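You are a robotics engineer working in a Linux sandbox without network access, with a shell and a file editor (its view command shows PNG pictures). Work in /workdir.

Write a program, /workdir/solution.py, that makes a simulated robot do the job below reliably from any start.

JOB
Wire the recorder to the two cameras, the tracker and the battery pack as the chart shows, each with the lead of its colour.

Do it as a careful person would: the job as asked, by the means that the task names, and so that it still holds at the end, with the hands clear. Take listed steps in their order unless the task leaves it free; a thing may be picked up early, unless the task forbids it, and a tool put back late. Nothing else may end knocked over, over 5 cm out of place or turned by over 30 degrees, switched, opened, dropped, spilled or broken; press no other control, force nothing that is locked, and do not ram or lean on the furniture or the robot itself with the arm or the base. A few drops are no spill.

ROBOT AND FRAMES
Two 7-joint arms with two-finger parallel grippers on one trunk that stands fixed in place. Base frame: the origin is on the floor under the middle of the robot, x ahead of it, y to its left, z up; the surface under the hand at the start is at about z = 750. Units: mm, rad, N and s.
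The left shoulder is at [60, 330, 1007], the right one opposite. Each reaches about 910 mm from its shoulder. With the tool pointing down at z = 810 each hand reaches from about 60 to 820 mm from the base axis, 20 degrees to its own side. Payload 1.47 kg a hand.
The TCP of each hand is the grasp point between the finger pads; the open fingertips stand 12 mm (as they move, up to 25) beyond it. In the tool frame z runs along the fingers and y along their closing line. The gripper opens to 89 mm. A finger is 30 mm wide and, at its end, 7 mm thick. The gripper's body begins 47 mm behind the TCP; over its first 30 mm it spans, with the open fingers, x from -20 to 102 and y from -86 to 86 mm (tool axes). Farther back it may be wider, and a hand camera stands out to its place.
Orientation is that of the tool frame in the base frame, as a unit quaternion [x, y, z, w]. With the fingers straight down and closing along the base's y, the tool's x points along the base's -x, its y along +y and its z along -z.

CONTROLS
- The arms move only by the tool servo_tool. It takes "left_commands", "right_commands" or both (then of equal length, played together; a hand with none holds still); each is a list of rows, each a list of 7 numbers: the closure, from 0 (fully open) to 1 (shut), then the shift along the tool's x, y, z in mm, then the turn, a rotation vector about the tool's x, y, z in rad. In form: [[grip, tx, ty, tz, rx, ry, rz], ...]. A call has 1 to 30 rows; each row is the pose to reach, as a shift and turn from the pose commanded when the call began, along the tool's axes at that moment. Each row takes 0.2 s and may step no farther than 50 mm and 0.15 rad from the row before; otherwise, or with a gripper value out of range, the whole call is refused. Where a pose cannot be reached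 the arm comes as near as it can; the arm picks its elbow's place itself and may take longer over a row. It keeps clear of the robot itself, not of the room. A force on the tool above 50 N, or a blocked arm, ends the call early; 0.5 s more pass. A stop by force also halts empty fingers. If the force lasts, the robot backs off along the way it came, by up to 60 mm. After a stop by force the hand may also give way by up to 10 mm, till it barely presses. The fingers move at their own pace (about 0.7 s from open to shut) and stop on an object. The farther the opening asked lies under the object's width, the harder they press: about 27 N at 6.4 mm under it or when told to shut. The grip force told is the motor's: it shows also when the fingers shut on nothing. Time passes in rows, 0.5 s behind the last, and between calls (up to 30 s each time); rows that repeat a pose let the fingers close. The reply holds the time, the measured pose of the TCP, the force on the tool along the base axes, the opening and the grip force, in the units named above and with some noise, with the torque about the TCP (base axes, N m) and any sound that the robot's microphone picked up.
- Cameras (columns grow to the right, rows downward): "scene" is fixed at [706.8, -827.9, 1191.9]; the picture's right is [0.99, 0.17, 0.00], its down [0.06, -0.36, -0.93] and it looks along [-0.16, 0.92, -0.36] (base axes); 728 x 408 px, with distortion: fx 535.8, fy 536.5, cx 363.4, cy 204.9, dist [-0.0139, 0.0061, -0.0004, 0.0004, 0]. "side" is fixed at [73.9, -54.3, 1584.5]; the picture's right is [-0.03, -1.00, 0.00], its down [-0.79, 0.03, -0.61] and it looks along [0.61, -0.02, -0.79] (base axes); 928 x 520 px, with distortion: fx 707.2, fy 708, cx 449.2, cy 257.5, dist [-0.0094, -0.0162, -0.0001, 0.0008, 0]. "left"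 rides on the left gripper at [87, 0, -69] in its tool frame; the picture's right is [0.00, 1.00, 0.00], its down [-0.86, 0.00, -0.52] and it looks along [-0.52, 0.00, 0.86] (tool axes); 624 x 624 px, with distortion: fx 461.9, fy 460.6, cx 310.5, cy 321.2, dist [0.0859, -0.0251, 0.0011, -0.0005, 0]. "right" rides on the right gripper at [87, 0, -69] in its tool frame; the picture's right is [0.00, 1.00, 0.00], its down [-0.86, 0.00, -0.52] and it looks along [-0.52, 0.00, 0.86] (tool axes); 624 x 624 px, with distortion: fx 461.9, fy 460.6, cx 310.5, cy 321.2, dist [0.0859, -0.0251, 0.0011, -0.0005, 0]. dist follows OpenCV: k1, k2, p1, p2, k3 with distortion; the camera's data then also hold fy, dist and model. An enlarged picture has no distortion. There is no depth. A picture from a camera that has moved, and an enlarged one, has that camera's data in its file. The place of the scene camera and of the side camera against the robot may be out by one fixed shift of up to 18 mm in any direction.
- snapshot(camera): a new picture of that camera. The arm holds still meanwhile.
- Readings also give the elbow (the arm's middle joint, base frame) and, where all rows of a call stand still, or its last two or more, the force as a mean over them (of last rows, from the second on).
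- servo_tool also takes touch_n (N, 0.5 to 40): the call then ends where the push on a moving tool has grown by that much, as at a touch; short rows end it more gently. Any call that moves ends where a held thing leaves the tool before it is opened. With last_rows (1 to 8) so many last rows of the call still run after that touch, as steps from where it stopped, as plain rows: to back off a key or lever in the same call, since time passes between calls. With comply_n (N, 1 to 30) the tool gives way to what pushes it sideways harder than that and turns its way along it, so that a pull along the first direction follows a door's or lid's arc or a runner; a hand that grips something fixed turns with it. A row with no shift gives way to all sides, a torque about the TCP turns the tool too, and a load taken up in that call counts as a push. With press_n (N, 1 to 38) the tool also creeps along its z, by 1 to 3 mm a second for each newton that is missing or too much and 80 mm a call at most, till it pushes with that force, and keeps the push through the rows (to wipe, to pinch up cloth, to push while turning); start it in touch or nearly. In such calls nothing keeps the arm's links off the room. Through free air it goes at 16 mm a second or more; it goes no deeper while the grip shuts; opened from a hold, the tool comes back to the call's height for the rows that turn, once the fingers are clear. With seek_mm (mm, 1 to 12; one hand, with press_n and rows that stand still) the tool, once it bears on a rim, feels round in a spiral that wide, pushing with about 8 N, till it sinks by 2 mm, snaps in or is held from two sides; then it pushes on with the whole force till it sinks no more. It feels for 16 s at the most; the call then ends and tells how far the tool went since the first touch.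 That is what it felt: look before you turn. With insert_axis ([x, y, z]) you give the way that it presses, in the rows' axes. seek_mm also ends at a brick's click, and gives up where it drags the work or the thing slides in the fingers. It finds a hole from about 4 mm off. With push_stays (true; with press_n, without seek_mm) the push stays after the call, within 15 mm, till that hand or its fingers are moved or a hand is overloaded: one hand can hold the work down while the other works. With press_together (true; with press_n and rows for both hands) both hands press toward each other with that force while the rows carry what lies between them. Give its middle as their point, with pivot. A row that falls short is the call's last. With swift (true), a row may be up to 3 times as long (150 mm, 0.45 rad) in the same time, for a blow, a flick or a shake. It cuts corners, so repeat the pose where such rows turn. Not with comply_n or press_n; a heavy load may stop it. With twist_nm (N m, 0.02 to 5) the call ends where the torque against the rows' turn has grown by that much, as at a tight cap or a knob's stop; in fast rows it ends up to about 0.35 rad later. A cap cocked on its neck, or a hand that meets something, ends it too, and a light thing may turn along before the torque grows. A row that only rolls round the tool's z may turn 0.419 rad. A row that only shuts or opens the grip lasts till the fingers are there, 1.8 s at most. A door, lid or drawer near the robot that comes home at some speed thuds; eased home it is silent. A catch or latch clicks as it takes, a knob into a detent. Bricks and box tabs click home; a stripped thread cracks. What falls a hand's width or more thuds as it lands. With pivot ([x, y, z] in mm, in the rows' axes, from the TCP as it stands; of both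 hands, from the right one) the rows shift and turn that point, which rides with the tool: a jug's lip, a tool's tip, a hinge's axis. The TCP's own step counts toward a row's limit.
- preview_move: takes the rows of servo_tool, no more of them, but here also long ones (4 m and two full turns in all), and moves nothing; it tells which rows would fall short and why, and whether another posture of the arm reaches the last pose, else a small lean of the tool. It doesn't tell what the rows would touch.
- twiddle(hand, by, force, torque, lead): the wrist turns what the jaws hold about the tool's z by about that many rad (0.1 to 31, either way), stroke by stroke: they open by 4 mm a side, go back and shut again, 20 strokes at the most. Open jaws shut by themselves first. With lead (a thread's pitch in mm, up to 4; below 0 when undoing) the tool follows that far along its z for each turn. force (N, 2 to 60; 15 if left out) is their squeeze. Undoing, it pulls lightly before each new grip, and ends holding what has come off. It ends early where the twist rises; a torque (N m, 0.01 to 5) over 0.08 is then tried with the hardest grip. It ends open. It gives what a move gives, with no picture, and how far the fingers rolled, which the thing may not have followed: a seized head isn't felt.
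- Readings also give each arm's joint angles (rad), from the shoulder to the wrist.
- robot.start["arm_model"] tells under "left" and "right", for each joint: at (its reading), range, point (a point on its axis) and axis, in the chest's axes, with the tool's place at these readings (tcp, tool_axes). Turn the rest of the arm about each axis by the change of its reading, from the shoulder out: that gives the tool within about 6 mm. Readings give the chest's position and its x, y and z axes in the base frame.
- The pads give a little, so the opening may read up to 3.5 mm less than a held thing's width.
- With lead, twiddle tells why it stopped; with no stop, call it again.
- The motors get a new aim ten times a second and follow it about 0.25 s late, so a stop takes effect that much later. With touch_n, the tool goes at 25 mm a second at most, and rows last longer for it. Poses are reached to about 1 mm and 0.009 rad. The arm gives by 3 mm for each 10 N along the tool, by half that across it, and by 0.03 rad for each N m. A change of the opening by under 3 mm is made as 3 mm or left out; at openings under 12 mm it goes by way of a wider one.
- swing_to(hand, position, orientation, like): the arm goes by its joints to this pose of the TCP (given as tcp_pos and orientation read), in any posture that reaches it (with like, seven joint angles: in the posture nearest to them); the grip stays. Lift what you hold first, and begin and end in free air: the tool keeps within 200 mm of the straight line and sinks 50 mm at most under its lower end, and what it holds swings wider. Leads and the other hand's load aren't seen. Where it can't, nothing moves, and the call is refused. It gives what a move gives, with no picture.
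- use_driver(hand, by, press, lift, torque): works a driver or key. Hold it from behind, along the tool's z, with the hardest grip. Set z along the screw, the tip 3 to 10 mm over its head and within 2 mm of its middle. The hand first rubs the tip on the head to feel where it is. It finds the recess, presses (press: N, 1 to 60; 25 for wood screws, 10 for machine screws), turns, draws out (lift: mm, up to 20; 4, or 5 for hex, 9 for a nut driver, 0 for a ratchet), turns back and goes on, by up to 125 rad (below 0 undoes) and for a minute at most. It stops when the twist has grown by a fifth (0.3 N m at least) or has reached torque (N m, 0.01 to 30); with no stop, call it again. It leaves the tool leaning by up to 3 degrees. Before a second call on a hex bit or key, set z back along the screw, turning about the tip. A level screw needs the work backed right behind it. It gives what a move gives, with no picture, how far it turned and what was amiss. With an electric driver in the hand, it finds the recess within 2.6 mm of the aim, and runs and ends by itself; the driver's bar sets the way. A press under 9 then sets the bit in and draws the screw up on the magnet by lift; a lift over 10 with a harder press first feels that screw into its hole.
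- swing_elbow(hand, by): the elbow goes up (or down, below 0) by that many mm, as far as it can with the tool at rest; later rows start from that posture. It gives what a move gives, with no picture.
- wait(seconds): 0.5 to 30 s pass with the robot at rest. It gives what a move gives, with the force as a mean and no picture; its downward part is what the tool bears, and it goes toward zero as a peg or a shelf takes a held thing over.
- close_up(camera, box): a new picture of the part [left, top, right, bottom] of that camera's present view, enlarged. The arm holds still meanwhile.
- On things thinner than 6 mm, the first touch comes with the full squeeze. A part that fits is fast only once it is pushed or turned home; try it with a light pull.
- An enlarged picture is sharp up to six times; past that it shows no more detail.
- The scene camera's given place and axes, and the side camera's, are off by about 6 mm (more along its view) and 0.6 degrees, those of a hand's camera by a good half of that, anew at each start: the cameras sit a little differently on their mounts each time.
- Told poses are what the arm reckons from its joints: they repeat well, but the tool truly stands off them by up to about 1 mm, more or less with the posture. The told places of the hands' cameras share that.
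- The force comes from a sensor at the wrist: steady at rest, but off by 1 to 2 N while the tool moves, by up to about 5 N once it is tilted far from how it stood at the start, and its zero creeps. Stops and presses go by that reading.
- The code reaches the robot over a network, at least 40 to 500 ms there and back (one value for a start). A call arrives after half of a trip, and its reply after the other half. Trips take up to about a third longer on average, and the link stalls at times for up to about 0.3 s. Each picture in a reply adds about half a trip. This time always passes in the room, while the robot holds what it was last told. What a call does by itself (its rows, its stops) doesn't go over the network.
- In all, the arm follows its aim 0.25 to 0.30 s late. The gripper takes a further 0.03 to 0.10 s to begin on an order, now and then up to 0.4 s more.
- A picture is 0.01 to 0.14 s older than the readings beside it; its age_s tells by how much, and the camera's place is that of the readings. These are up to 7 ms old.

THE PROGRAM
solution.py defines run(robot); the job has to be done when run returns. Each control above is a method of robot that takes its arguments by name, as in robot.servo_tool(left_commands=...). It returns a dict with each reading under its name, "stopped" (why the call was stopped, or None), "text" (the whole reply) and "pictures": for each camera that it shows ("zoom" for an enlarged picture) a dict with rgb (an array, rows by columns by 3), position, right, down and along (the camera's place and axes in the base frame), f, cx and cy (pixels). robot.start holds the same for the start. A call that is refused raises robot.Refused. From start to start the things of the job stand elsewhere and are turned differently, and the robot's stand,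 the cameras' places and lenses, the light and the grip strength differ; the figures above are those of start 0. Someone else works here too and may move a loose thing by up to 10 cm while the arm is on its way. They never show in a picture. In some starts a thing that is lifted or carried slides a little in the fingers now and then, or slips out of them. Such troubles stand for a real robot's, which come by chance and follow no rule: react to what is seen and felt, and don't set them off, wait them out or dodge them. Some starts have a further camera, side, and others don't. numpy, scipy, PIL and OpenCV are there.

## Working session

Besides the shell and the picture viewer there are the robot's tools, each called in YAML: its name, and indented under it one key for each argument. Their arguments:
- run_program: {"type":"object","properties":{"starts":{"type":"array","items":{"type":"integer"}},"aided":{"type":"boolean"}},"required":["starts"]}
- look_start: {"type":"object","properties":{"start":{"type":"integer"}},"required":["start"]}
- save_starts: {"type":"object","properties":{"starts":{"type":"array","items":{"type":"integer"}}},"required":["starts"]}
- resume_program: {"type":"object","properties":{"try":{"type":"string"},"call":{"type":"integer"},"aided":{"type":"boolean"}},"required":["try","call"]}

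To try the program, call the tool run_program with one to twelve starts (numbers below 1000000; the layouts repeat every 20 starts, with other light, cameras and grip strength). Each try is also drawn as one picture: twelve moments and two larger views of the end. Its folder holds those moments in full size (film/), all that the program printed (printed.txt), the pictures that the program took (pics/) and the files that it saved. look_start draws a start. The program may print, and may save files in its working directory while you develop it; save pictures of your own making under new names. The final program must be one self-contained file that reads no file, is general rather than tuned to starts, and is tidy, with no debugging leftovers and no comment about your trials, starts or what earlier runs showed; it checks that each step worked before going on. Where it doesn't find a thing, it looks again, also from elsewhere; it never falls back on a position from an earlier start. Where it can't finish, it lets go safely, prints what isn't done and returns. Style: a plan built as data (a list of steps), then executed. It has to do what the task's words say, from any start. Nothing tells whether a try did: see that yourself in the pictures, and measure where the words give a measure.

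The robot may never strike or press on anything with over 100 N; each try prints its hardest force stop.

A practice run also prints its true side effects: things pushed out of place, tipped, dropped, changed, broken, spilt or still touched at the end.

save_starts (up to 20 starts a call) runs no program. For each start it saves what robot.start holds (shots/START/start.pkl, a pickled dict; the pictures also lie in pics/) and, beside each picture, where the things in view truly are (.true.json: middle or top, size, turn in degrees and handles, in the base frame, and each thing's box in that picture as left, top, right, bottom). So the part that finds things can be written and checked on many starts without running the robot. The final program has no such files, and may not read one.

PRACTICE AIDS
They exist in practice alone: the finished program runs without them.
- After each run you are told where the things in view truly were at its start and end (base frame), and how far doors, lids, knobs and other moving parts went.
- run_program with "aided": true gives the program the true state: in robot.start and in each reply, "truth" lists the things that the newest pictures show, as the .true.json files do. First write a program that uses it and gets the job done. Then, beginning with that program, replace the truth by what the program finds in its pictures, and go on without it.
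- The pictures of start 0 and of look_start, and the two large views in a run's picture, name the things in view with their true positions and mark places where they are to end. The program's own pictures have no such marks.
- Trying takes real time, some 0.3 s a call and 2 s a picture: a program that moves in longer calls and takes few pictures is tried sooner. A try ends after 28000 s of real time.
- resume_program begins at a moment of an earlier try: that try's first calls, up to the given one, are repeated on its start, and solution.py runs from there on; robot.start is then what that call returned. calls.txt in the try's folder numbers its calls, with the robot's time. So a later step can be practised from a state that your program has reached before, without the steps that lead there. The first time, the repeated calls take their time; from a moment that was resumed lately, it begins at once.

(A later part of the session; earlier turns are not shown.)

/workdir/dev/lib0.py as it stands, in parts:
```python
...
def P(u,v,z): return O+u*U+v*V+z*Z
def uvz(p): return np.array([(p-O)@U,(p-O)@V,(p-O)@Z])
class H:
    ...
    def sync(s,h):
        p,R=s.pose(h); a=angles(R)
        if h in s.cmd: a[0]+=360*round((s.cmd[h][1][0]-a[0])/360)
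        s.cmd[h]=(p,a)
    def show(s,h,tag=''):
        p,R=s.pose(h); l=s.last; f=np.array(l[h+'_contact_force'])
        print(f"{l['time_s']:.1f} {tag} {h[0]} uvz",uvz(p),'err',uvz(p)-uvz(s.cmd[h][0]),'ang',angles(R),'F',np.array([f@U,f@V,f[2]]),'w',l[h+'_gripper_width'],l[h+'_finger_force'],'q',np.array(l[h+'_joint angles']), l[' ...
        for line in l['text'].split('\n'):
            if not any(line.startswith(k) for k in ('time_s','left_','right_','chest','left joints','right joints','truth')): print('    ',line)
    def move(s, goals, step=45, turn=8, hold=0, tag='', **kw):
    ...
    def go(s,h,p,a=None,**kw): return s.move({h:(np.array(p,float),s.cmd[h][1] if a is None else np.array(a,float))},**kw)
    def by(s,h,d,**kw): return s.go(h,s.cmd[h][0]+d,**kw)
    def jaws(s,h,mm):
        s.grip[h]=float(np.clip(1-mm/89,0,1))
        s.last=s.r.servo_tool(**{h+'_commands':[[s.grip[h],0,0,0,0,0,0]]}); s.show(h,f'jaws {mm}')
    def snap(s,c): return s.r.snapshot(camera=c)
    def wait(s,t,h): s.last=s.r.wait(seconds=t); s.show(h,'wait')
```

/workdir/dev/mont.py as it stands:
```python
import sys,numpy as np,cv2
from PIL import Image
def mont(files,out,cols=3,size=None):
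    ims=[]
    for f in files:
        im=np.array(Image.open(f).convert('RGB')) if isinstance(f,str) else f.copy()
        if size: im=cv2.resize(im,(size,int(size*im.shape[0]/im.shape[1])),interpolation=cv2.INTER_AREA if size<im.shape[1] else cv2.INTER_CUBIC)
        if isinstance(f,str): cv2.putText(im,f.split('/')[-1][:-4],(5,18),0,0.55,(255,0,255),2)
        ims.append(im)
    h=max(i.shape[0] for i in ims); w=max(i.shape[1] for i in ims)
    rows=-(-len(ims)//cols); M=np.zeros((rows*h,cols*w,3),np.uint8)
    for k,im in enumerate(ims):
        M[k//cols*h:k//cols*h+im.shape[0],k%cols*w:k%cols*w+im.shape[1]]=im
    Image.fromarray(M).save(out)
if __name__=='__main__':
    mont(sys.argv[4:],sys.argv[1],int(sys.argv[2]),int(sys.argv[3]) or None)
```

View /workdir/v/a.png

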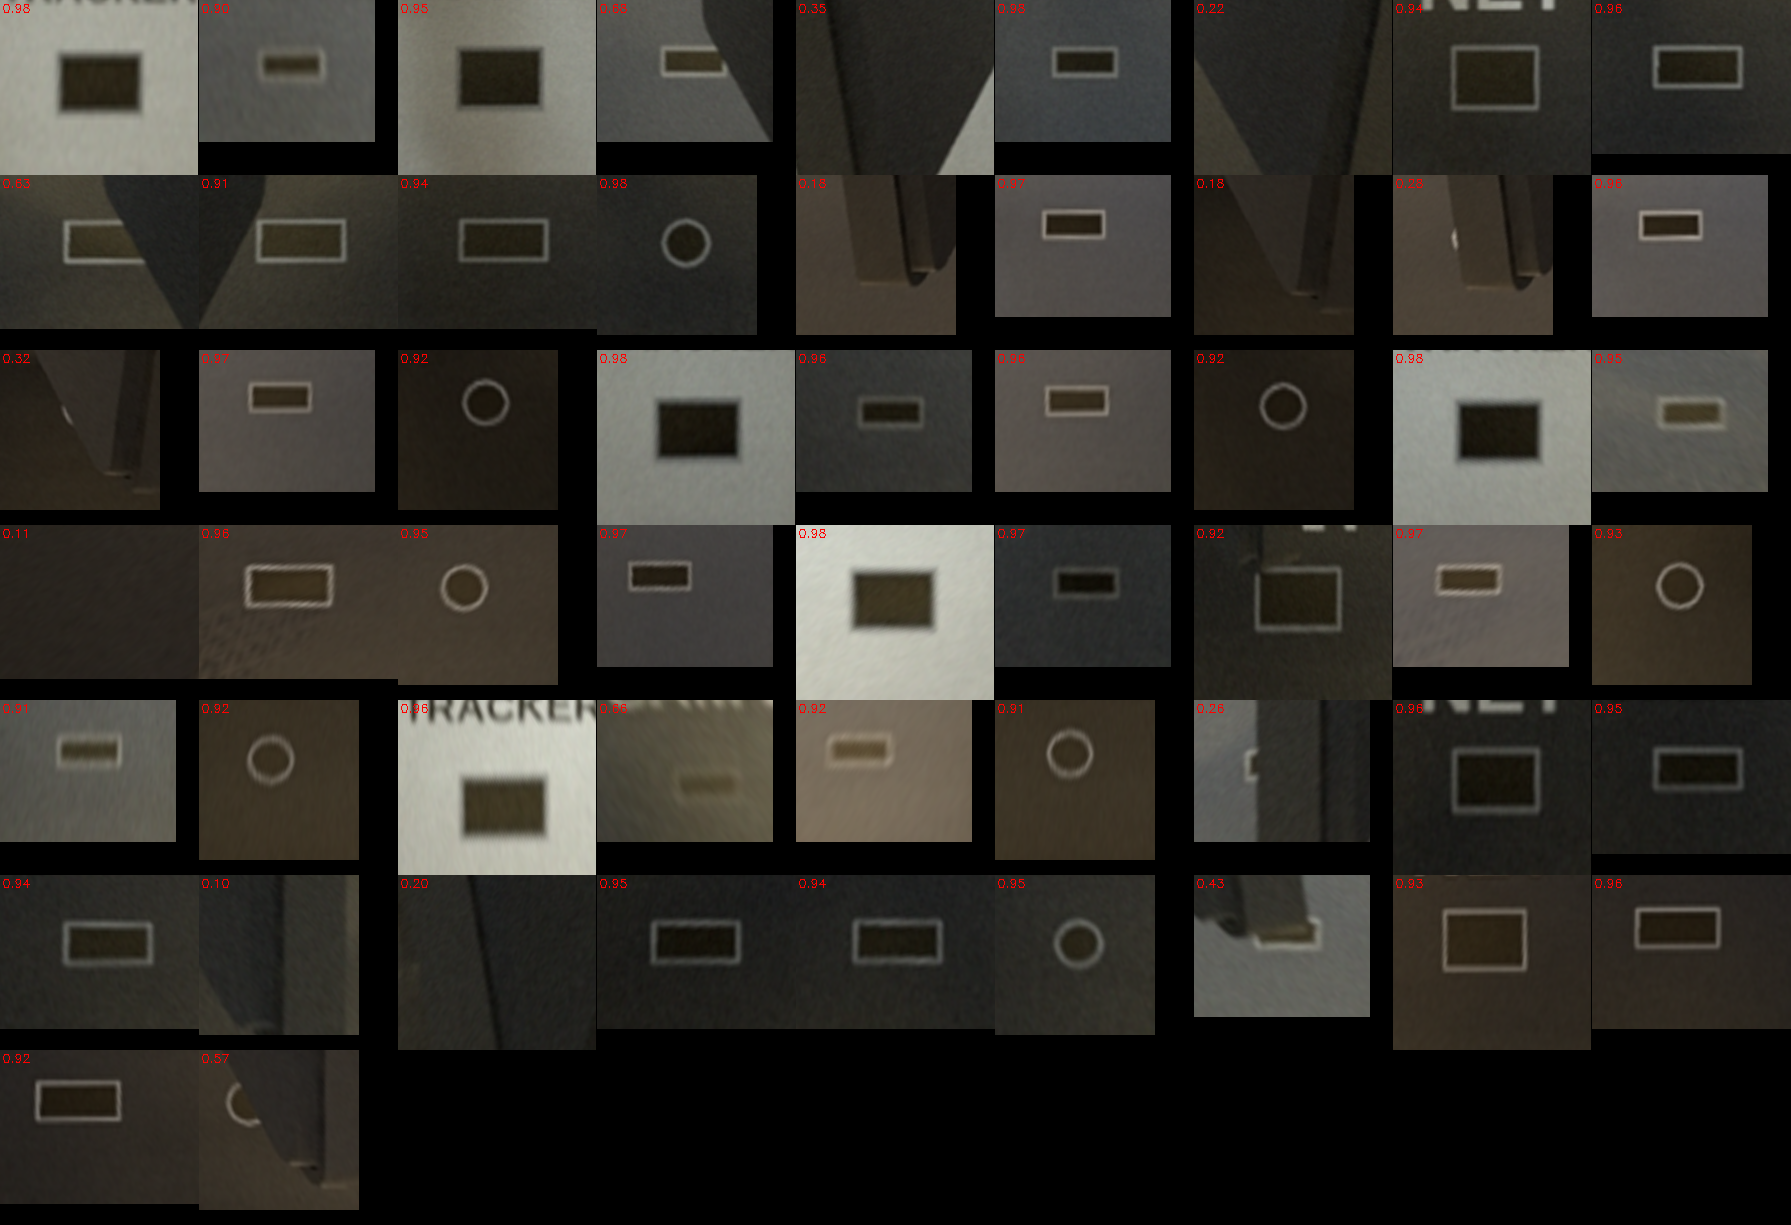

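```bash
cd /workdir; cat >> dev/lib0.py <<'EOF'
def truth(h,name):
    r=h.r.snapshot(camera='side')
    out=[t for t in r['truth']['things'] if t['name']==name] if isinstance(r['truth'],dict) else [t for t in r['truth'] if t['name']==name]
    for t in out: print(name,uvz(np.array(t['centre'])),t['yaw'],t['tilt'],t['size'])
    return sorted(out,key=lambda t:uvz(np.array(t['centre']))[0])
def hd(a): return np.array([np.cos(np.radians(a)),np.sin(np.radians(a)),0])
EOF
cat dev/lib0.py > solution.py; cat >> solution.py <<'EOF'
def run(robot):
    h = H(robot)
    h.move({'right':(P(400,-60,200),[-225,0,0]),'left':(P(-17,103,150),[147,0,0])})
    h.jaws('left',28); h.jaws('right',28)
    p=P(-17,103,26)-7.5*hd(147)
    h.go('left',p+30*Z,hold=1); h.snap('left')
    h.go('left',p,step=10,hold=1); h.snap('left')
    h.jaws('left',0); h.snap('left')
    h.by('left',30*Z,step=10); h.snap('left')
    h.go('left',P(-100,80,100),[135,0,0],step=15); h.snap('left')
    h.go('right',P(250,130,120)); h.snap('right')
    a,b=truth(h,'yellow plug')
    ang=b['yaw']+90; p=np.array(b['centre'])-7.5*hd(ang); p[2]=776
    h.go('right',p+30*Z,[ang-180,0,0],hold=1); h.snap('right')
    h.go('right',p,step=10,hold=1); 
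    h.jaws('right',0); h.snap('right')
    h.by('right',30*Z,step=10); h.snap('right')
    h.move({'left':(P(-60,100,200),[135,0,0]),'right':(P(280,100,200),[-225,0,0])},step=20); h.snap('side')
    h.move({'left':(P(-60,-90,200),[135,0,0]),'right':(P(280,-90,200),[-225,0,0])},step=20); h.snap('side')
    h.move({'left':(P(-1,-70,90),[45,0,0]),'right':(P(230,-70,90),[-135,0,0])},step=20); h.snap('side'); h.snap('left'); h.snap('right')
    h.go('left',P(-1,-40,53.5),hold=1,step=10); h.snap('left')
    for k in range(22):
        h.by('left',V,hold=2)
        if np.linalg.norm(h.last['left_contact_force'])>25: break
    h.snap('left'); h.snap('side'); h.snap('scene')
EOF
```

```text
(no output)
```

run_program:
  starts: [0]
  aided: true

```text
start 0: the program ran to its end; ended at 64 s after 58 calls; force stops 0; side effects: wr yellow lead a is still touched; wr yellow lead b is still touched; picture: runs/005_start0/film.png
truly, at the start (base frame, mm): yellow lead middle [623.0, 4.0, 753.0]; yellow plug middle [783.0, -101.0, 757.0], turned -126.0 degrees; yellow plug middle [462.0, 110.0, 757.0], turned 57.0 degrees; red lead middle [638.0, -93.0, 752.0]; red plug middle [488.0, 25.0, 755.0], turned 52.0 degrees; red plug middle [787.0, -209.0, 755.0], turned -128.0 degrees; blue lead middle [725.0, 32.0, 752.0]; blue plug middle [857.0, -106.0, 755.0], turned -136.0 degrees; blue plug middle [594.0, 168.0, 755.0], turned 44.0 degrees; green lead middle [695.0, -26.0, 752.0]; green plug middle [563.0, 111.0, 756.0], turned 44.0 degrees; green plug middle [829.0, -161.0, 756.0], turned -132.0 degrees; wiring chart middle [792.0, 158.0, 883.0], turned -44.0 degrees
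truly, at the end (base frame, mm): yellow lead middle [395.0, -143.0, 782.0]; yellow plug middle [519.0, -182.0, 819.0], turned -45.0 degrees; yellow plug middle [387.0, 13.0, 785.0], turned -46.0 degrees; red lead middle [638.0, -93.0, 752.0]; red plug middle [488.0, 25.0, 755.0], turned 52.0 degrees; red plug middle [787.0, -209.0, 755.0], turned -128.0 degrees; blue lead middle [725.0, 32.0, 752.0]; blue plug middle [857.0, -106.0, 755.0], turned -136.0 degrees; blue plug middle [594.0, 168.0, 755.0], turned 44.0 degrees; green lead middle [689.0, -30.0, 753.0]; green plug middle [561.0, 113.0, 756.0], turned 38.0 degrees; green plug middle [829.0, -161.0, 756.0], turned -132.0 degrees; camera box middle [785.0, -439.0, 771.0], turned -41.0 degrees; shipping label middle [877.0, -340.0, 825.0], turned -45.0 degrees; label feeder middle [895.0, -321.0, 787.0], turned -45.0 degrees; wiring chart middle [792.0, 158.0, 883.0], turned -44.0 degrees
-32.03  53.  ] err [-0.2  -0.03 -0.5 ] ang [45.03 -0.06  0.15] F [-0.28  0.   -0.2 ] w 16.0 26.9 q [ 1.1   0.23 -0.3   2.29  0.12  0.63 -1.64] None
47.9  l uvz [ -0.78 -31.75  54.2 ] err [ 0.22 -0.75  0.7 ] ang [44.92 -0.    0.  ] F [ 0.64 -1.77  1.9 ] w 16.0 27.9 q [ 1.1   0.23 -0.3   2.29  0.11  0.64 -1.64] None
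49.1  l uvz [ -0.99 -31.25  54.2 ] err [ 0.01 -1.25  0.7 ] ang [44.92 -0.    0.  ] F [ 0.21 -3.04  2.6 ] w 16.0 27.7 q [ 1.1   0.23 -0.3   2.29  0.11  0.64 -1.64] None
50.3  l uvz [ -1.2  -30.05  54.3 ] err [-0.2  -1.05  0.8 ] ang [44.92 -0.    0.  ] F [ 0.28 -3.11  2.8 ] w 16.0 27.4 q [ 1.1   0.23 -0.3   2.29  0.11  0.64 -1.65] None
51.5  l uvz [ -1.06 -29.49  54.4 ] err [-0.06 -1.49  0.9 ] ang [44.92 -0.11  0.04] F [-0.49 -3.61  3.3 ] w 16.0 26.8 q [ 1.09  0.23 -0.3   2.29  0.12  0.64 -1.65] None
52.8  l uvz [ -1.13 -29.42  54.1 ] err [-0.13 -2.42  0.6 ] ang [44.77 -0.11  0.04] F [ 0.71 -4.95  2.6 ] w 16.0 26.8 q [ 1.09  0.23 -0.3   2.29  0.12  0.64 -1.65] None
54.0  l uvz [ -1.2  -28.92  54.1 ] err [-0.2  -2.92  0.6 ] ang [44.77 -0.21  0.09] F [-0.42 -6.22  3.1 ] w 16.0 27.0 q [ 1.09  0.23 -0.3   2.29  0.12  0.64 -1.66] None
55.2  l uvz [ -1.2  -28.78  54.1 ] err [-0.2  -3.78  0.6 ] ang [44.77 -0.21  0.09] F [-0.28 -6.79  3.1 ] w 16.0 26.6 q [ 1.09  0.23 -0.3   2.29  0.12  0.64 -1.66] None
56.4  l uvz [ -1.34 -26.23  54.  ] err [-0.34 -2.23  0.5 ] ang [44.77 -0.11  0.04] F [ 0.07 -5.16  3.  ] w 16.0 26.7 q [ 1.09  0.23 -0.3   2.29  0.12  0.64 -1.66] None
57.6  l uvz [ -1.34 -26.09  54.  ] err [-0.34 -3.09  0.5 ] ang [44.67 -0.21  0.09] F [-0.49 -6.72  3.1 ] w 16.0 26.9 q [ 1.08  0.23 -0.3   2.29  0.12  0.64 -1.66] None
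58.8  l uvz [ -1.34 -26.09  54.  ] err [-0.34 -4.09  0.5 ] ang [44.67 -0.21  0.09] F [-0.57 -6.65  3.1 ] w 16.0 26.3 q [ 1.08  0.23 -0.3   2.29  0.12  0.64 -1.66] None
60.0  l uvz [ -1.41 -25.74  54.  ] err [-0.41 -4.74  0.5 ] ang [44.67 -0.36  0.02] F [ 0.  -8.2  2.7] w 16.0 26.0 q [ 1.08  0.23 -0.3   2.29  0.12  0.64 -1.67] None
61.2  l uvz [ -1.41 -25.46  54.4 ] err [-0.41 -5.46  0.9 ] ang [44.67 -0.32  0.13] F [-0.99 -9.33  3.2 ] w 16.0 27.3 q [ 1.08  0.23 -0.3   2.29  0.12  0.64 -1.67] None
62.5  l uvz [ -1.48 -25.24  54.4 ] err [-0.48 -6.24  0.9 ] ang [44.41 -0.26 -0.02] F [ 0.35 -9.97  2.5 ] w 16.0 26.7 q [ 1.08  0.23 -0.29  2.29  0.12  0.64 -1.67] None
63.7  l uvz [ -1.48 -24.96  54.4 ] err [-0.48 -6.96  0.9 ] ang [44.41 -0.36  0.02] F [ -0.42 -11.03   2.7 ] w 16.0 27.1 q [ 1.08  0.23 -0.29  2.29  0.12  0.64 -1.68] None
```

```bash
cd /workdir; cat > dev/pr.sh <<'EOF'
sed -E 's/ q \[[^]]*\]//; s/ +/ /g' $1/printed.txt | cut -c1-${2:-200}
EOF
sh dev/pr.sh runs/005_start0 | head -42; python3 dev/mont.py v/a.png 5 380 $(ls runs/005_start0/pics/*{left,right}.png | grep -v 000_ | sort); python3 dev/mont.py v/b.png 2 0 $(ls runs/005_start0/pics/*{side,scene}.png | grep -v 000_ | sort)
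```

```text
6.5 r uvz [399.72 -60.17 199.7 ] err [-0.27 -0.18 -0.3 ] ang [134.97 0.26 -0.02] F [-0.07 0.21 -0.2 ] w 88.8 0.0 None
6.5 l uvz [-16.9 103.17 150.2 ] err [0.1 0.17 0.2 ] ang [146.9 0.22 0.07] F [-0.57 -0.14 0.3 ] w 88.8 0.0 None
8.1 jaws 28 l uvz [-17.25 103.24 149.9 ] err [-0.25 0.24 -0.1 ] ang [146.9 0.33 0.1 ] F [-0.49 -0.21 0.2 ] w 27.5 0.0 None
9.4 jaws 28 r uvz [399.72 -60.32 200. ] err [-0.27 -0.32 0. ] ang [135.08 0.26 -0.02] F [ 0.07 0.35 -0.1 ] w 27.5 0.0 None
10.8 l uvz [-10.04 104.79 55.3 ] err [-0.38 0.23 -0.7 ] ang [146.9 0.36 -0.01] F [-0.14 0. 0.1 ] w 27.5 0.0 None
12.4 l uvz [ -9.4 105.85 28.7 ] err [0.26 1.3 2.7 ] ang [146.76 -0.01 0.83] F [-2.33 1.77 7.1 ] w 28.0 1.1 None
13.5 jaws 0 l uvz [ -9.97 104.16 26.4 ] err [-0.31 -0.4 0.4 ] ang [146.76 0.01 0.36] F [-0.49 -1.34 2.3 ] w 16.0 26.6 None
14.9 l uvz [ -9.83 104.72 55.3 ] err [-0.17 0.16 -0.7 ] ang [146.76 -0.07 0.22] F [-0. -0.42 -0.3 ] w 16.0 26.7 None
17.1 l uvz [-99.77 79.83 100.3 ] err [ 0.23 -0.17 0.3 ] ang [134.82 -0.21 -0.09] F [-0.14 -0.28 0.2 ] w 16.0 27.7 None
19.0 r uvz [250.03 129.82 119.9 ] err [ 0.04 -0.17 -0.1 ] ang [134.97 0.06 0.15] F [0.07 0.21 0.6 ] w 27.5 0.2 None
yellow plug [256.68 171.83 7. ] -119.0 90 [16.0, 14.0, 51.0]
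yellow plug [-106.77 79.9 81. ] 45.0 91 [16.0, 14.0, 51.0]
20.5 r uvz [249.39 169.49 56.2 ] err [-0.07 -0.27 0.2 ] ang [150.68 0.03 -0.11] F [ 0.07 0.21 -0.1 ] w 27.5 0.0 None
22.1 r uvz [249.11 170.34 28.3 ] err [-0.36 0.58 2.3 ] ang [150.82 -0.08 -0.14] F [0.49 1.06 2.6 ] w 27.5 0.1 None
23.1 jaws 0 r uvz [250.31 169.85 28.2 ] err [0.85 0.09 2.2 ] ang [150.71 -0.22 -0.06] F [ 0.57 -1.41 3.9 ] w 16.0 27.5 None
24.5 r uvz [249.89 169.14 55.8 ] err [ 0.42 -0.62 -0.2 ] ang [150.71 -0.08 -0.14] F [-0.21 0.07 -0.2 ] w 16.0 27.0 None
27.0 l uvz [-59.82 100.41 200. ] err [0.18 0.41 0. ] ang [134.97 -0.26 0.02] F [-0.14 -0.14 0.1 ] w 16.0 26.9 None
27.0 r uvz [280.01 99.7 200.7 ] err [ 0.02 -0.3 0.7 ] ang [135.23 0.26 -0.02] F [-0.28 0.57 0.2 ] w 16.0 26.6 None
30.6 l uvz [-60.53 -90.23 199.8 ] err [-0.53 -0.23 -0.2 ] ang [134.82 -0.11 -0.04] F [-0.21 -0.07 -0.2 ] w 16.0 26.7 None
30.6 r uvz [279.73 -88.67 200.8 ] err [-0.27 1.33 0.8 ] ang [135.33 0.15 -0.06] F [-0.21 0.35 -0.1 ] w 16.0 26.3 None
34.5 l uvz [ -1.06 -69.79 90.3 ] err [-0.06 0.21 0.3 ] ang [45.18 -0.19 -0.17] F [-0.07 0.07 0.1 ] w 16.0 27.1 None
34.5 r uvz [230.44 -69.65 90.5 ] err [0.45 0.35 0.5 ] ang [-135.23 -0.21 0.09] F [0.28 0.42 0.1 ] w 16.0 27.1 None
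36.8 l uvz [ -1.63 -40.09 53.2 ] err [-0.63 -0.09 -0.3 ] ang [45.03 -0.06 0.15] F [ 0.21 -0.21 -0.2 ] w 16.0 26.7 None
38.1 l uvz [ -1.06 -39.39 53.3 ] err [-0.06 -0.39 -0.2 ] ang [45.03 -0.06 0.15] F [-0.14 -0.28 -0.2 ] w 16.0 27.3 None
39.4 l uvz [ -1.56 -37.9 53.3 ] err [-0.56 0.1 -0.2 ] ang [45.03 -0.06 0.15] F [-0.28 -0.14 -0.2 ] w 16.0 27.3 None
40.6 l uvz [ -0.85 -36.91 53.2 ] err [ 0.15 0.09 -0.3 ] ang [45.03 -0.06 0.15] F [ 0. -0.28 -0.2 ] w 16.0 26.9 None
41.8 l uvz [ -1.2 -35.71 53.2 ] err [-0.2 0.29 -0.3 ] ang [45.03 -0.06 0.15] F [0. 0. 0.] w 16.0 26.8 None
43.0 l uvz [ -1.13 -35.78 53.2 ] err [-0.13 -0.78 -0.3 ] ang [45.03 -0.06 0.15] F [-0.07 -0.07 0.1 ] w 16.0 27.0 None
44.2 l uvz [ -1.34 -34.29 53.1 ] err [-0.34 -0.3 -0.4 ] ang [44.92 -0.11 0.04] F [-0.07 -0.07 0. ] w 16.0 27.4 None
45.5 l uvz [ -0.71 -33.52 53.1 ] err [ 0.29 -0.52 -0.4 ] ang [44.92 -0.11 0.04] F [-0.07 -0.21 -0.1 ] w 16.0 26.3 None
46.7 l uvz [ -1.2 -32.03 53. ] err [-0.2 -0.03 -0.5 ] ang [45.03 -0.06 0.15] F [-0.28 0. -0.2 ] w 16.0 26.9 None
47.9 l uvz [ -0.78 -31.75 54.2 ] err [ 0.22 -0.75 0.7 ] ang [44.92 -0. 0. ] F [ 0.64 -1.77 1.9 ] w 16.0 27.9 None
49.1 l uvz [ -0.99 -31.25 54.2 ] err [ 0.01 -1.25 0.7 ] ang [44.92 -0. 0. ] F [ 0.21 -3.04 2.6 ] w 16.0 27.7 None
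50.3 l uvz [ -1.2 -30.05 54.3 ] err [-0.2 -1.05 0.8 ] ang [44.92 -0. 0. ] F [ 0.28 -3.11 2.8 ] w 16.0 27.4 None
51.5 l uvz [ -1.06 -29.49 54.4 ] err [-0.06 -1.49 0.9 ] ang [44.92 -0.11 0.04] F [-0.49 -3.61 3.3 ] w 16.0 26.8 None
52.8 l uvz [ -1.13 -29.42 54.1 ] err [-0.13 -2.42 0.6 ] ang [44.77 -0.11 0.04] F [ 0.71 -4.95 2.6 ] w 16.0 26.8 None
54.0 l uvz [ -1.2 -28.92 54.1 ] err [-0.2 -2.92 0.6 ] ang [44.77 -0.21 0.09] F [-0.42 -6.22 3.1 ] w 16.0 27.0 None
55.2 l uvz [ -1.2 -28.78 54.1 ] err [-0.2 -3.78 0.6 ] ang [44.77 -0.21 0.09] F [-0.28 -6.79 3.1 ] w 16.0 26.6 None
56.4 l uvz [ -1.34 -26.23 54. ] err [-0.34 -2.23 0.5 ] ang [44.77 -0.11 0.04] F [ 0.07 -5.16 3. ] w 16.0 26.7 None
57.6 l uvz [ -1.34 -26.09 54. ] err [-0.34 -3.09 0.5 ] ang [44.67 -0.21 0.09] F [-0.49 -6.72 3.1 ] w 16.0 26.9 None
58.8 l uvz [ -1.34 -26.09 54. ] err [-0.34 -4.09 0.5 ] ang [44.67 -0.21 0.09] F [-0.57 -6.65 3.1 ] w 16.0 26.3 None
60.0 l uvz [ -1.41 -25.74 54. ] err [-0.41 -4.74 0.5 ] ang [44.67 -0.36 0.02] F [ 0. -8.2 2.7] w 16.0 26.0 None
```

View /workdir/v/a.png

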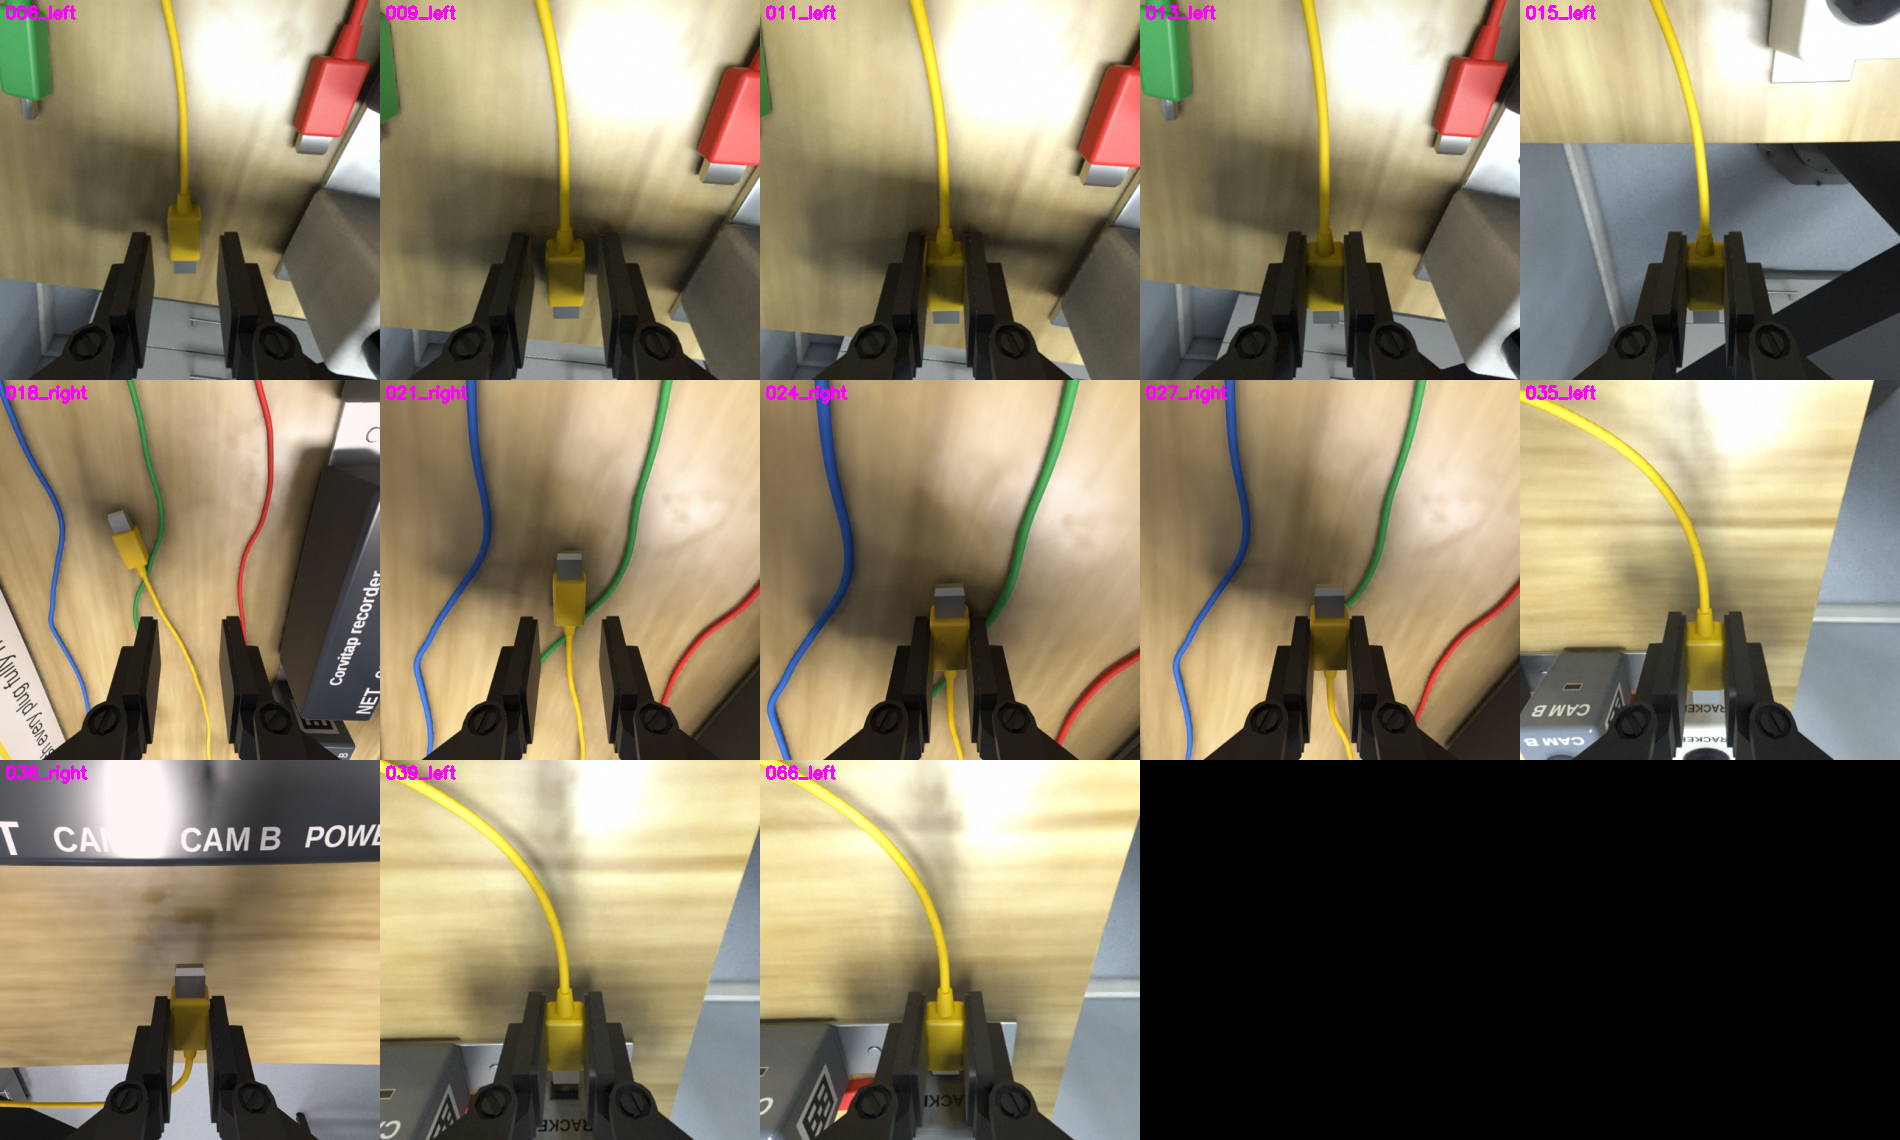

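View /workdir/v/b.png

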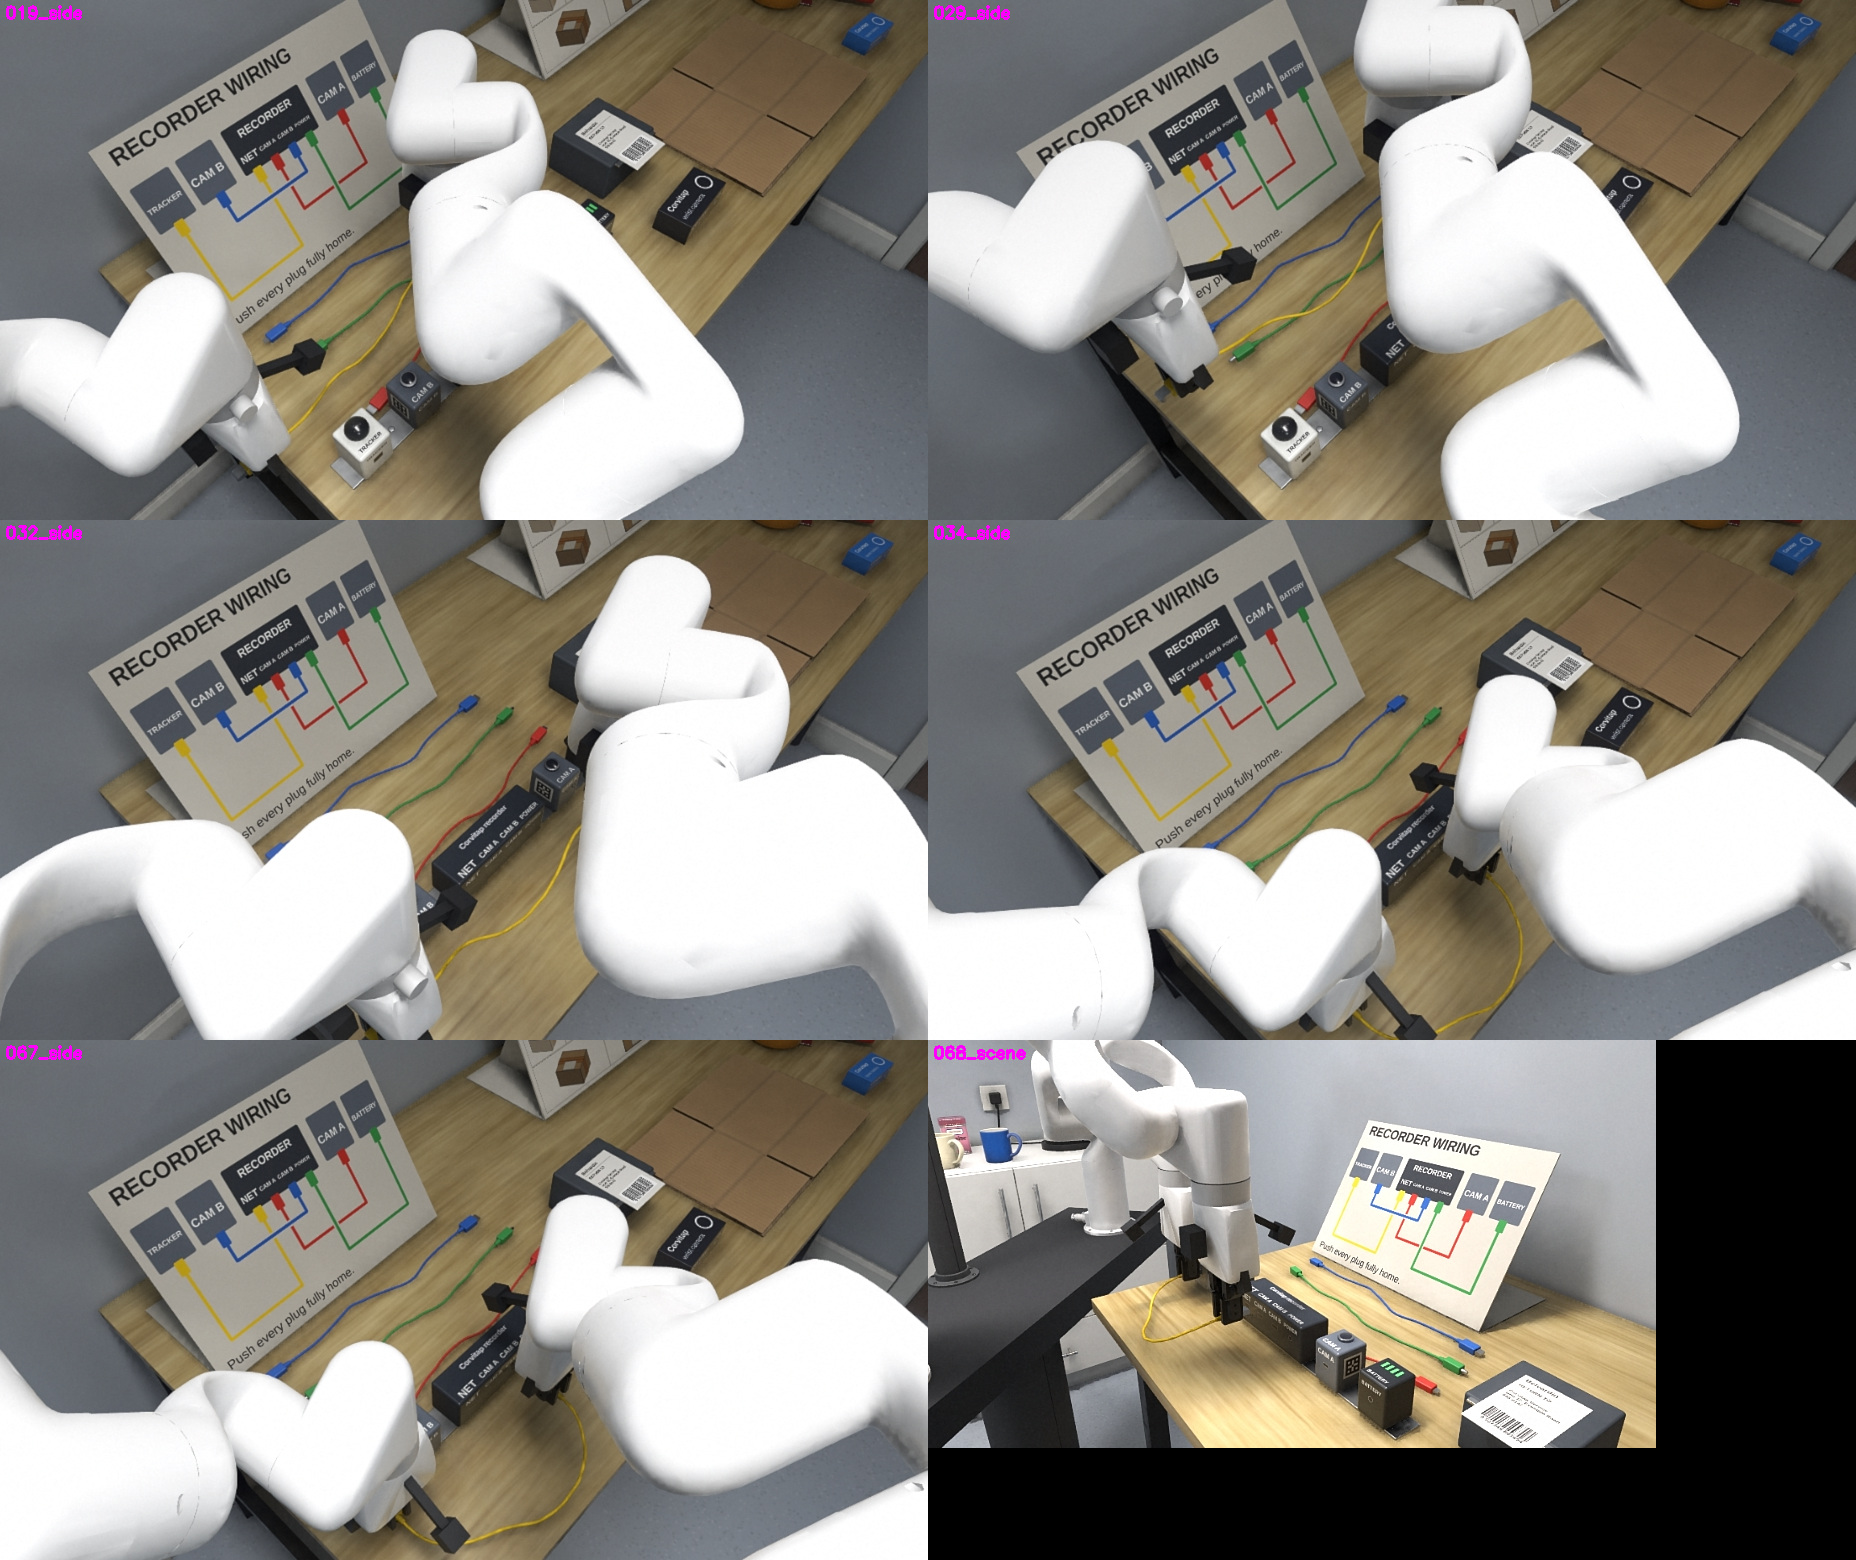

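```bash
cd /workdir; tail -5 runs/005_start0/calls.txt; cat dev/lib0.py > solution.py; cat >> solution.py <<'EOF'
def run(robot):
    h = H(robot)
    h.cmd['right'][1][0]%=360; h.cmd['right'][1][0]-=360
    for k in range(14):
        h.by('left',2*V,hold=1)
        if np.linalg.norm(h.last['left_contact_force'])>28: break
    h.snap('left'); truth(h,'yellow plug')
    for k in range(14):
        h.by('left',-3*V,hold=1)
        if np.array(h.last['left_contact_force'])@V>2: break
    h.jaws('left',26); h.snap('left')
    h.by('left',60*Z); h.snap('left')
    h.go('left',P(-80,-50,200))
    truth(h,'yellow plug')
    h.go('right',P(164+2.5,-38,54.5+1),hold=1,step=15); h.snap('right')
    g=h.grip['right']
    h.last=robot.servo_tool(right_commands=[[g,0,0,0,0,0,0]]*5,press_n=20,seek_mm=4,insert_axis=[1,0,0]); h.show('right','seek'); h.sync('right')
    h.wait(1,'right')
    truth(h,'yellow plug')
    h.last=robot.servo_tool(right_commands=[[g,0,0,0,0,0,0]]*10,press_n=25,insert_axis=[1,0,0]); h.show('right','press'); h.sync('right')
    h.wait(1,'right')
    truth(h,'yellow plug')
    h.jaws('right',26); h.by('right',60*Z); 
    h.go('right',P(400,-100,200))
    h.jaws('left',0)
    h.go('left',P(62,66,100),[225,0,0],hold=1)
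    h.go('left',P(62,66,42),[225,0,0],hold=1)
    h.go('left',P(62,66,30),step=1,touch_n=3)
    h.snap('left')
    h.by('left',-1.5*Z,hold=1)
    for k in range(4):
        h.by('left',15*V,step=5)
        truth(h,'red plug')
    h.by('left',60*Z); h.snap('left')
EOF
```

```text
54 62.5 s servo_tool
55 63.7 s servo_tool
56 63.8 s snapshot
57 63.9 s snapshot
58 64.1 s snapshot
```

resume_program:
  try: "runs/005_start0"
  call: 55
  aided: true

```text
start 0: the program ran to its end; ended at 122 s after 52 calls; force stops 0; side effects: none; picture: runs/006_start0/film.png
truly, at the start (base frame, mm): yellow lead middle [623.0, 4.0, 753.0]; yellow plug middle [783.0, -101.0, 757.0], turned -126.0 degrees; yellow plug middle [462.0, 110.0, 757.0], turned 57.0 degrees; red lead middle [638.0, -93.0, 752.0]; red plug middle [488.0, 25.0, 755.0], turned 52.0 degrees; red plug middle [787.0, -209.0, 755.0], turned -128.0 degrees; blue lead middle [725.0, 32.0, 752.0]; blue plug middle [857.0, -106.0, 755.0], turned -136.0 degrees; blue plug middle [594.0, 168.0, 755.0], turned 44.0 degrees; green lead middle [695.0, -26.0, 752.0]; green plug middle [563.0, 111.0, 756.0], turned 44.0 degrees; green plug middle [829.0, -161.0, 756.0], turned -132.0 degrees; wiring chart middle [792.0, 158.0, 883.0], turned -44.0 degrees
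truly, at the end (base frame, mm): yellow lead middle [386.0, -116.0, 767.0]; yellow plug middle [508.0, -101.0, 786.0], turned -45.0 degrees; yellow plug middle [391.0, 16.0, 785.0], turned -45.0 degrees; red lead middle [639.0, -92.0, 752.0]; red plug middle [493.0, 30.0, 755.0], turned 50.0 degrees; red plug middle [787.0, -209.0, 755.0], turned -128.0 degrees; blue lead middle [725.0, 32.0, 752.0]; blue plug middle [857.0, -106.0, 755.0], turned -136.0 degrees; blue plug middle [594.0, 168.0, 755.0], turned 44.0 degrees; green lead middle [689.0, -30.0, 753.0]; green plug middle [561.0, 113.0, 756.0], turned 38.0 degrees; green plug middle [829.0, -161.0, 756.0], turned -132.0 degrees; wiring chart middle [792.0, 158.0, 883.0], turned -44.0 degrees; camera box middle [785.0, -439.0, 771.0], turned -41.0 degrees; shipping label middle [877.0, -340.0, 825.0], turned -45.0 degrees; label feeder middle [895.0, -321.0, 787.0], turned -45.0 degrees
truly, parts that move: return carton left bottom flap turns from 90 (shut) to 0 (open) degrees: 0 at the start, 0 to 0 on the way, 0 at the end
0 l uvz [-79.62 -44.83 198.6 ] err [ 0.38  5.17 -1.4 ] ang [45.03 -0.11  0.04] F [-0.07 -0.35  0.2 ] w 0.0 21.6 q [ 1.08 -0.3  -0.23  2.39 -0.07  1.04 -1.46] None
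110.6  l uvz [61.31 73.04 99.6 ] err [-0.69  7.04 -0.4 ] ang [-134.35   -0.      0.  ] F [-0.42 -0.14  0.5 ] w 0.0 21.5 q [ 0.94  0.35 -0.36  1.97  0.16  0.85  1.28] None
111.8  l uvz [61.09 73.54 40.9 ] err [-0.91  7.54 -1.1 ] ang [-134.35   -0.04   -0.11] F [-0.35  0.07  0.1 ] w 0.0 21.6 q [ 0.91  0.46 -0.33  2.    0.22  0.71  1.24] None
114.4  l uvz [61.45 73.47 35.2 ] err [-0.55  7.47  5.2 ] ang [-134.46   -0.      0.  ] F [-0.07  0.07  0.4 ] w 0.0 21.6 q [ 0.9   0.47 -0.32  2.    0.22  0.7   1.24] stopped in row 10 (left hand): the force on the tool changed by as much as was asked; the commanded pose now lies on the row's line, as far along as the tool got
     stopped in row 10 (left hand): the force on the tool changed by as much as was asked; the commanded pose now lies on the row's line, as far along as the tool got
115.5  l uvz [61.45 73.47 35.2 ] err [0.  0.  1.5] ang [-134.46   -0.      0.  ] F [-0.85 -0.14  2.5 ] w 0.0 20.4 q [ 0.9   0.47 -0.32  2.    0.23  0.7   1.24] None
116.7  l uvz [61.31 88.18 35.1 ] err [-0.14 -0.29  1.4 ] ang [-134.35    0.11   -0.04] F [-1.84 -1.56  5.1 ] w 0.0 21.2 q [ 0.87  0.48 -0.32  1.99  0.23  0.71  1.21] None
red plug [62.22 66.47  6.  ] 51.0 90 [17.0, 11.0, 47.0]
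red plug [438.4  107.48   5.  ] -128.0 90 [14.0, 10.0, 44.0]
118.1  l uvz [ 60.95 103.1   33.3 ] err [-0.49 -0.37 -0.4 ] ang [-134.35   -0.      0.  ] F [ 0.07 -0.35  0.  ] w 0.0 22.0 q [ 0.85  0.49 -0.33  1.97  0.23  0.71  1.18] None
red plug [61.52 68.59  5.  ] 50.0 90 [17.0, 11.0, 47.0]
red plug [438.4  107.48   5.  ] -128.0 90 [14.0, 10.0, 44.0]
119.5  l uvz [ 61.31 117.87  33.8 ] err [-0.14 -0.59  0.1 ] ang [-134.35   -0.      0.  ] F [-0.14  0.   -0.2 ] w 0.0 22.4 q [ 0.82  0.5  -0.33  1.96  0.24  0.72  1.15] None
red plug [61.52 68.59  5.  ] 50.0 90 [17.0, 11.0, 47.0]
red plug [438.4  107.48   5.  ] -128.0 90 [14.0, 10.0, 44.0]
120.8  l uvz [ 61.02 133.15  33.7 ] err [-0.42 -0.32  0.  ] ang [-134.46   -0.      0.  ] F [-0.   -0.42 -0.1 ] w 0.0 21.4 q [ 0.79  0.52 -0.33  1.94  0.24  0.72  1.12] None
red plug [61.52 68.59  5.  ] 50.0 90 [17.0, 11.0, 47.0]
red plug [438.4  107.48   5.  ] -128.0 90 [14.0, 10.0, 44.0]
122.2  l uvz [ 60.74 133.01  94.5 ] err [-0.71 -0.46  0.8 ] ang [-134.35   -0.      0.  ] F [ 0.07 -0.21  0.3 ] w 0.0 21.2 q [ 0.81  0.4  -0.36  1.91  0.18  0.86  1.16] None
```

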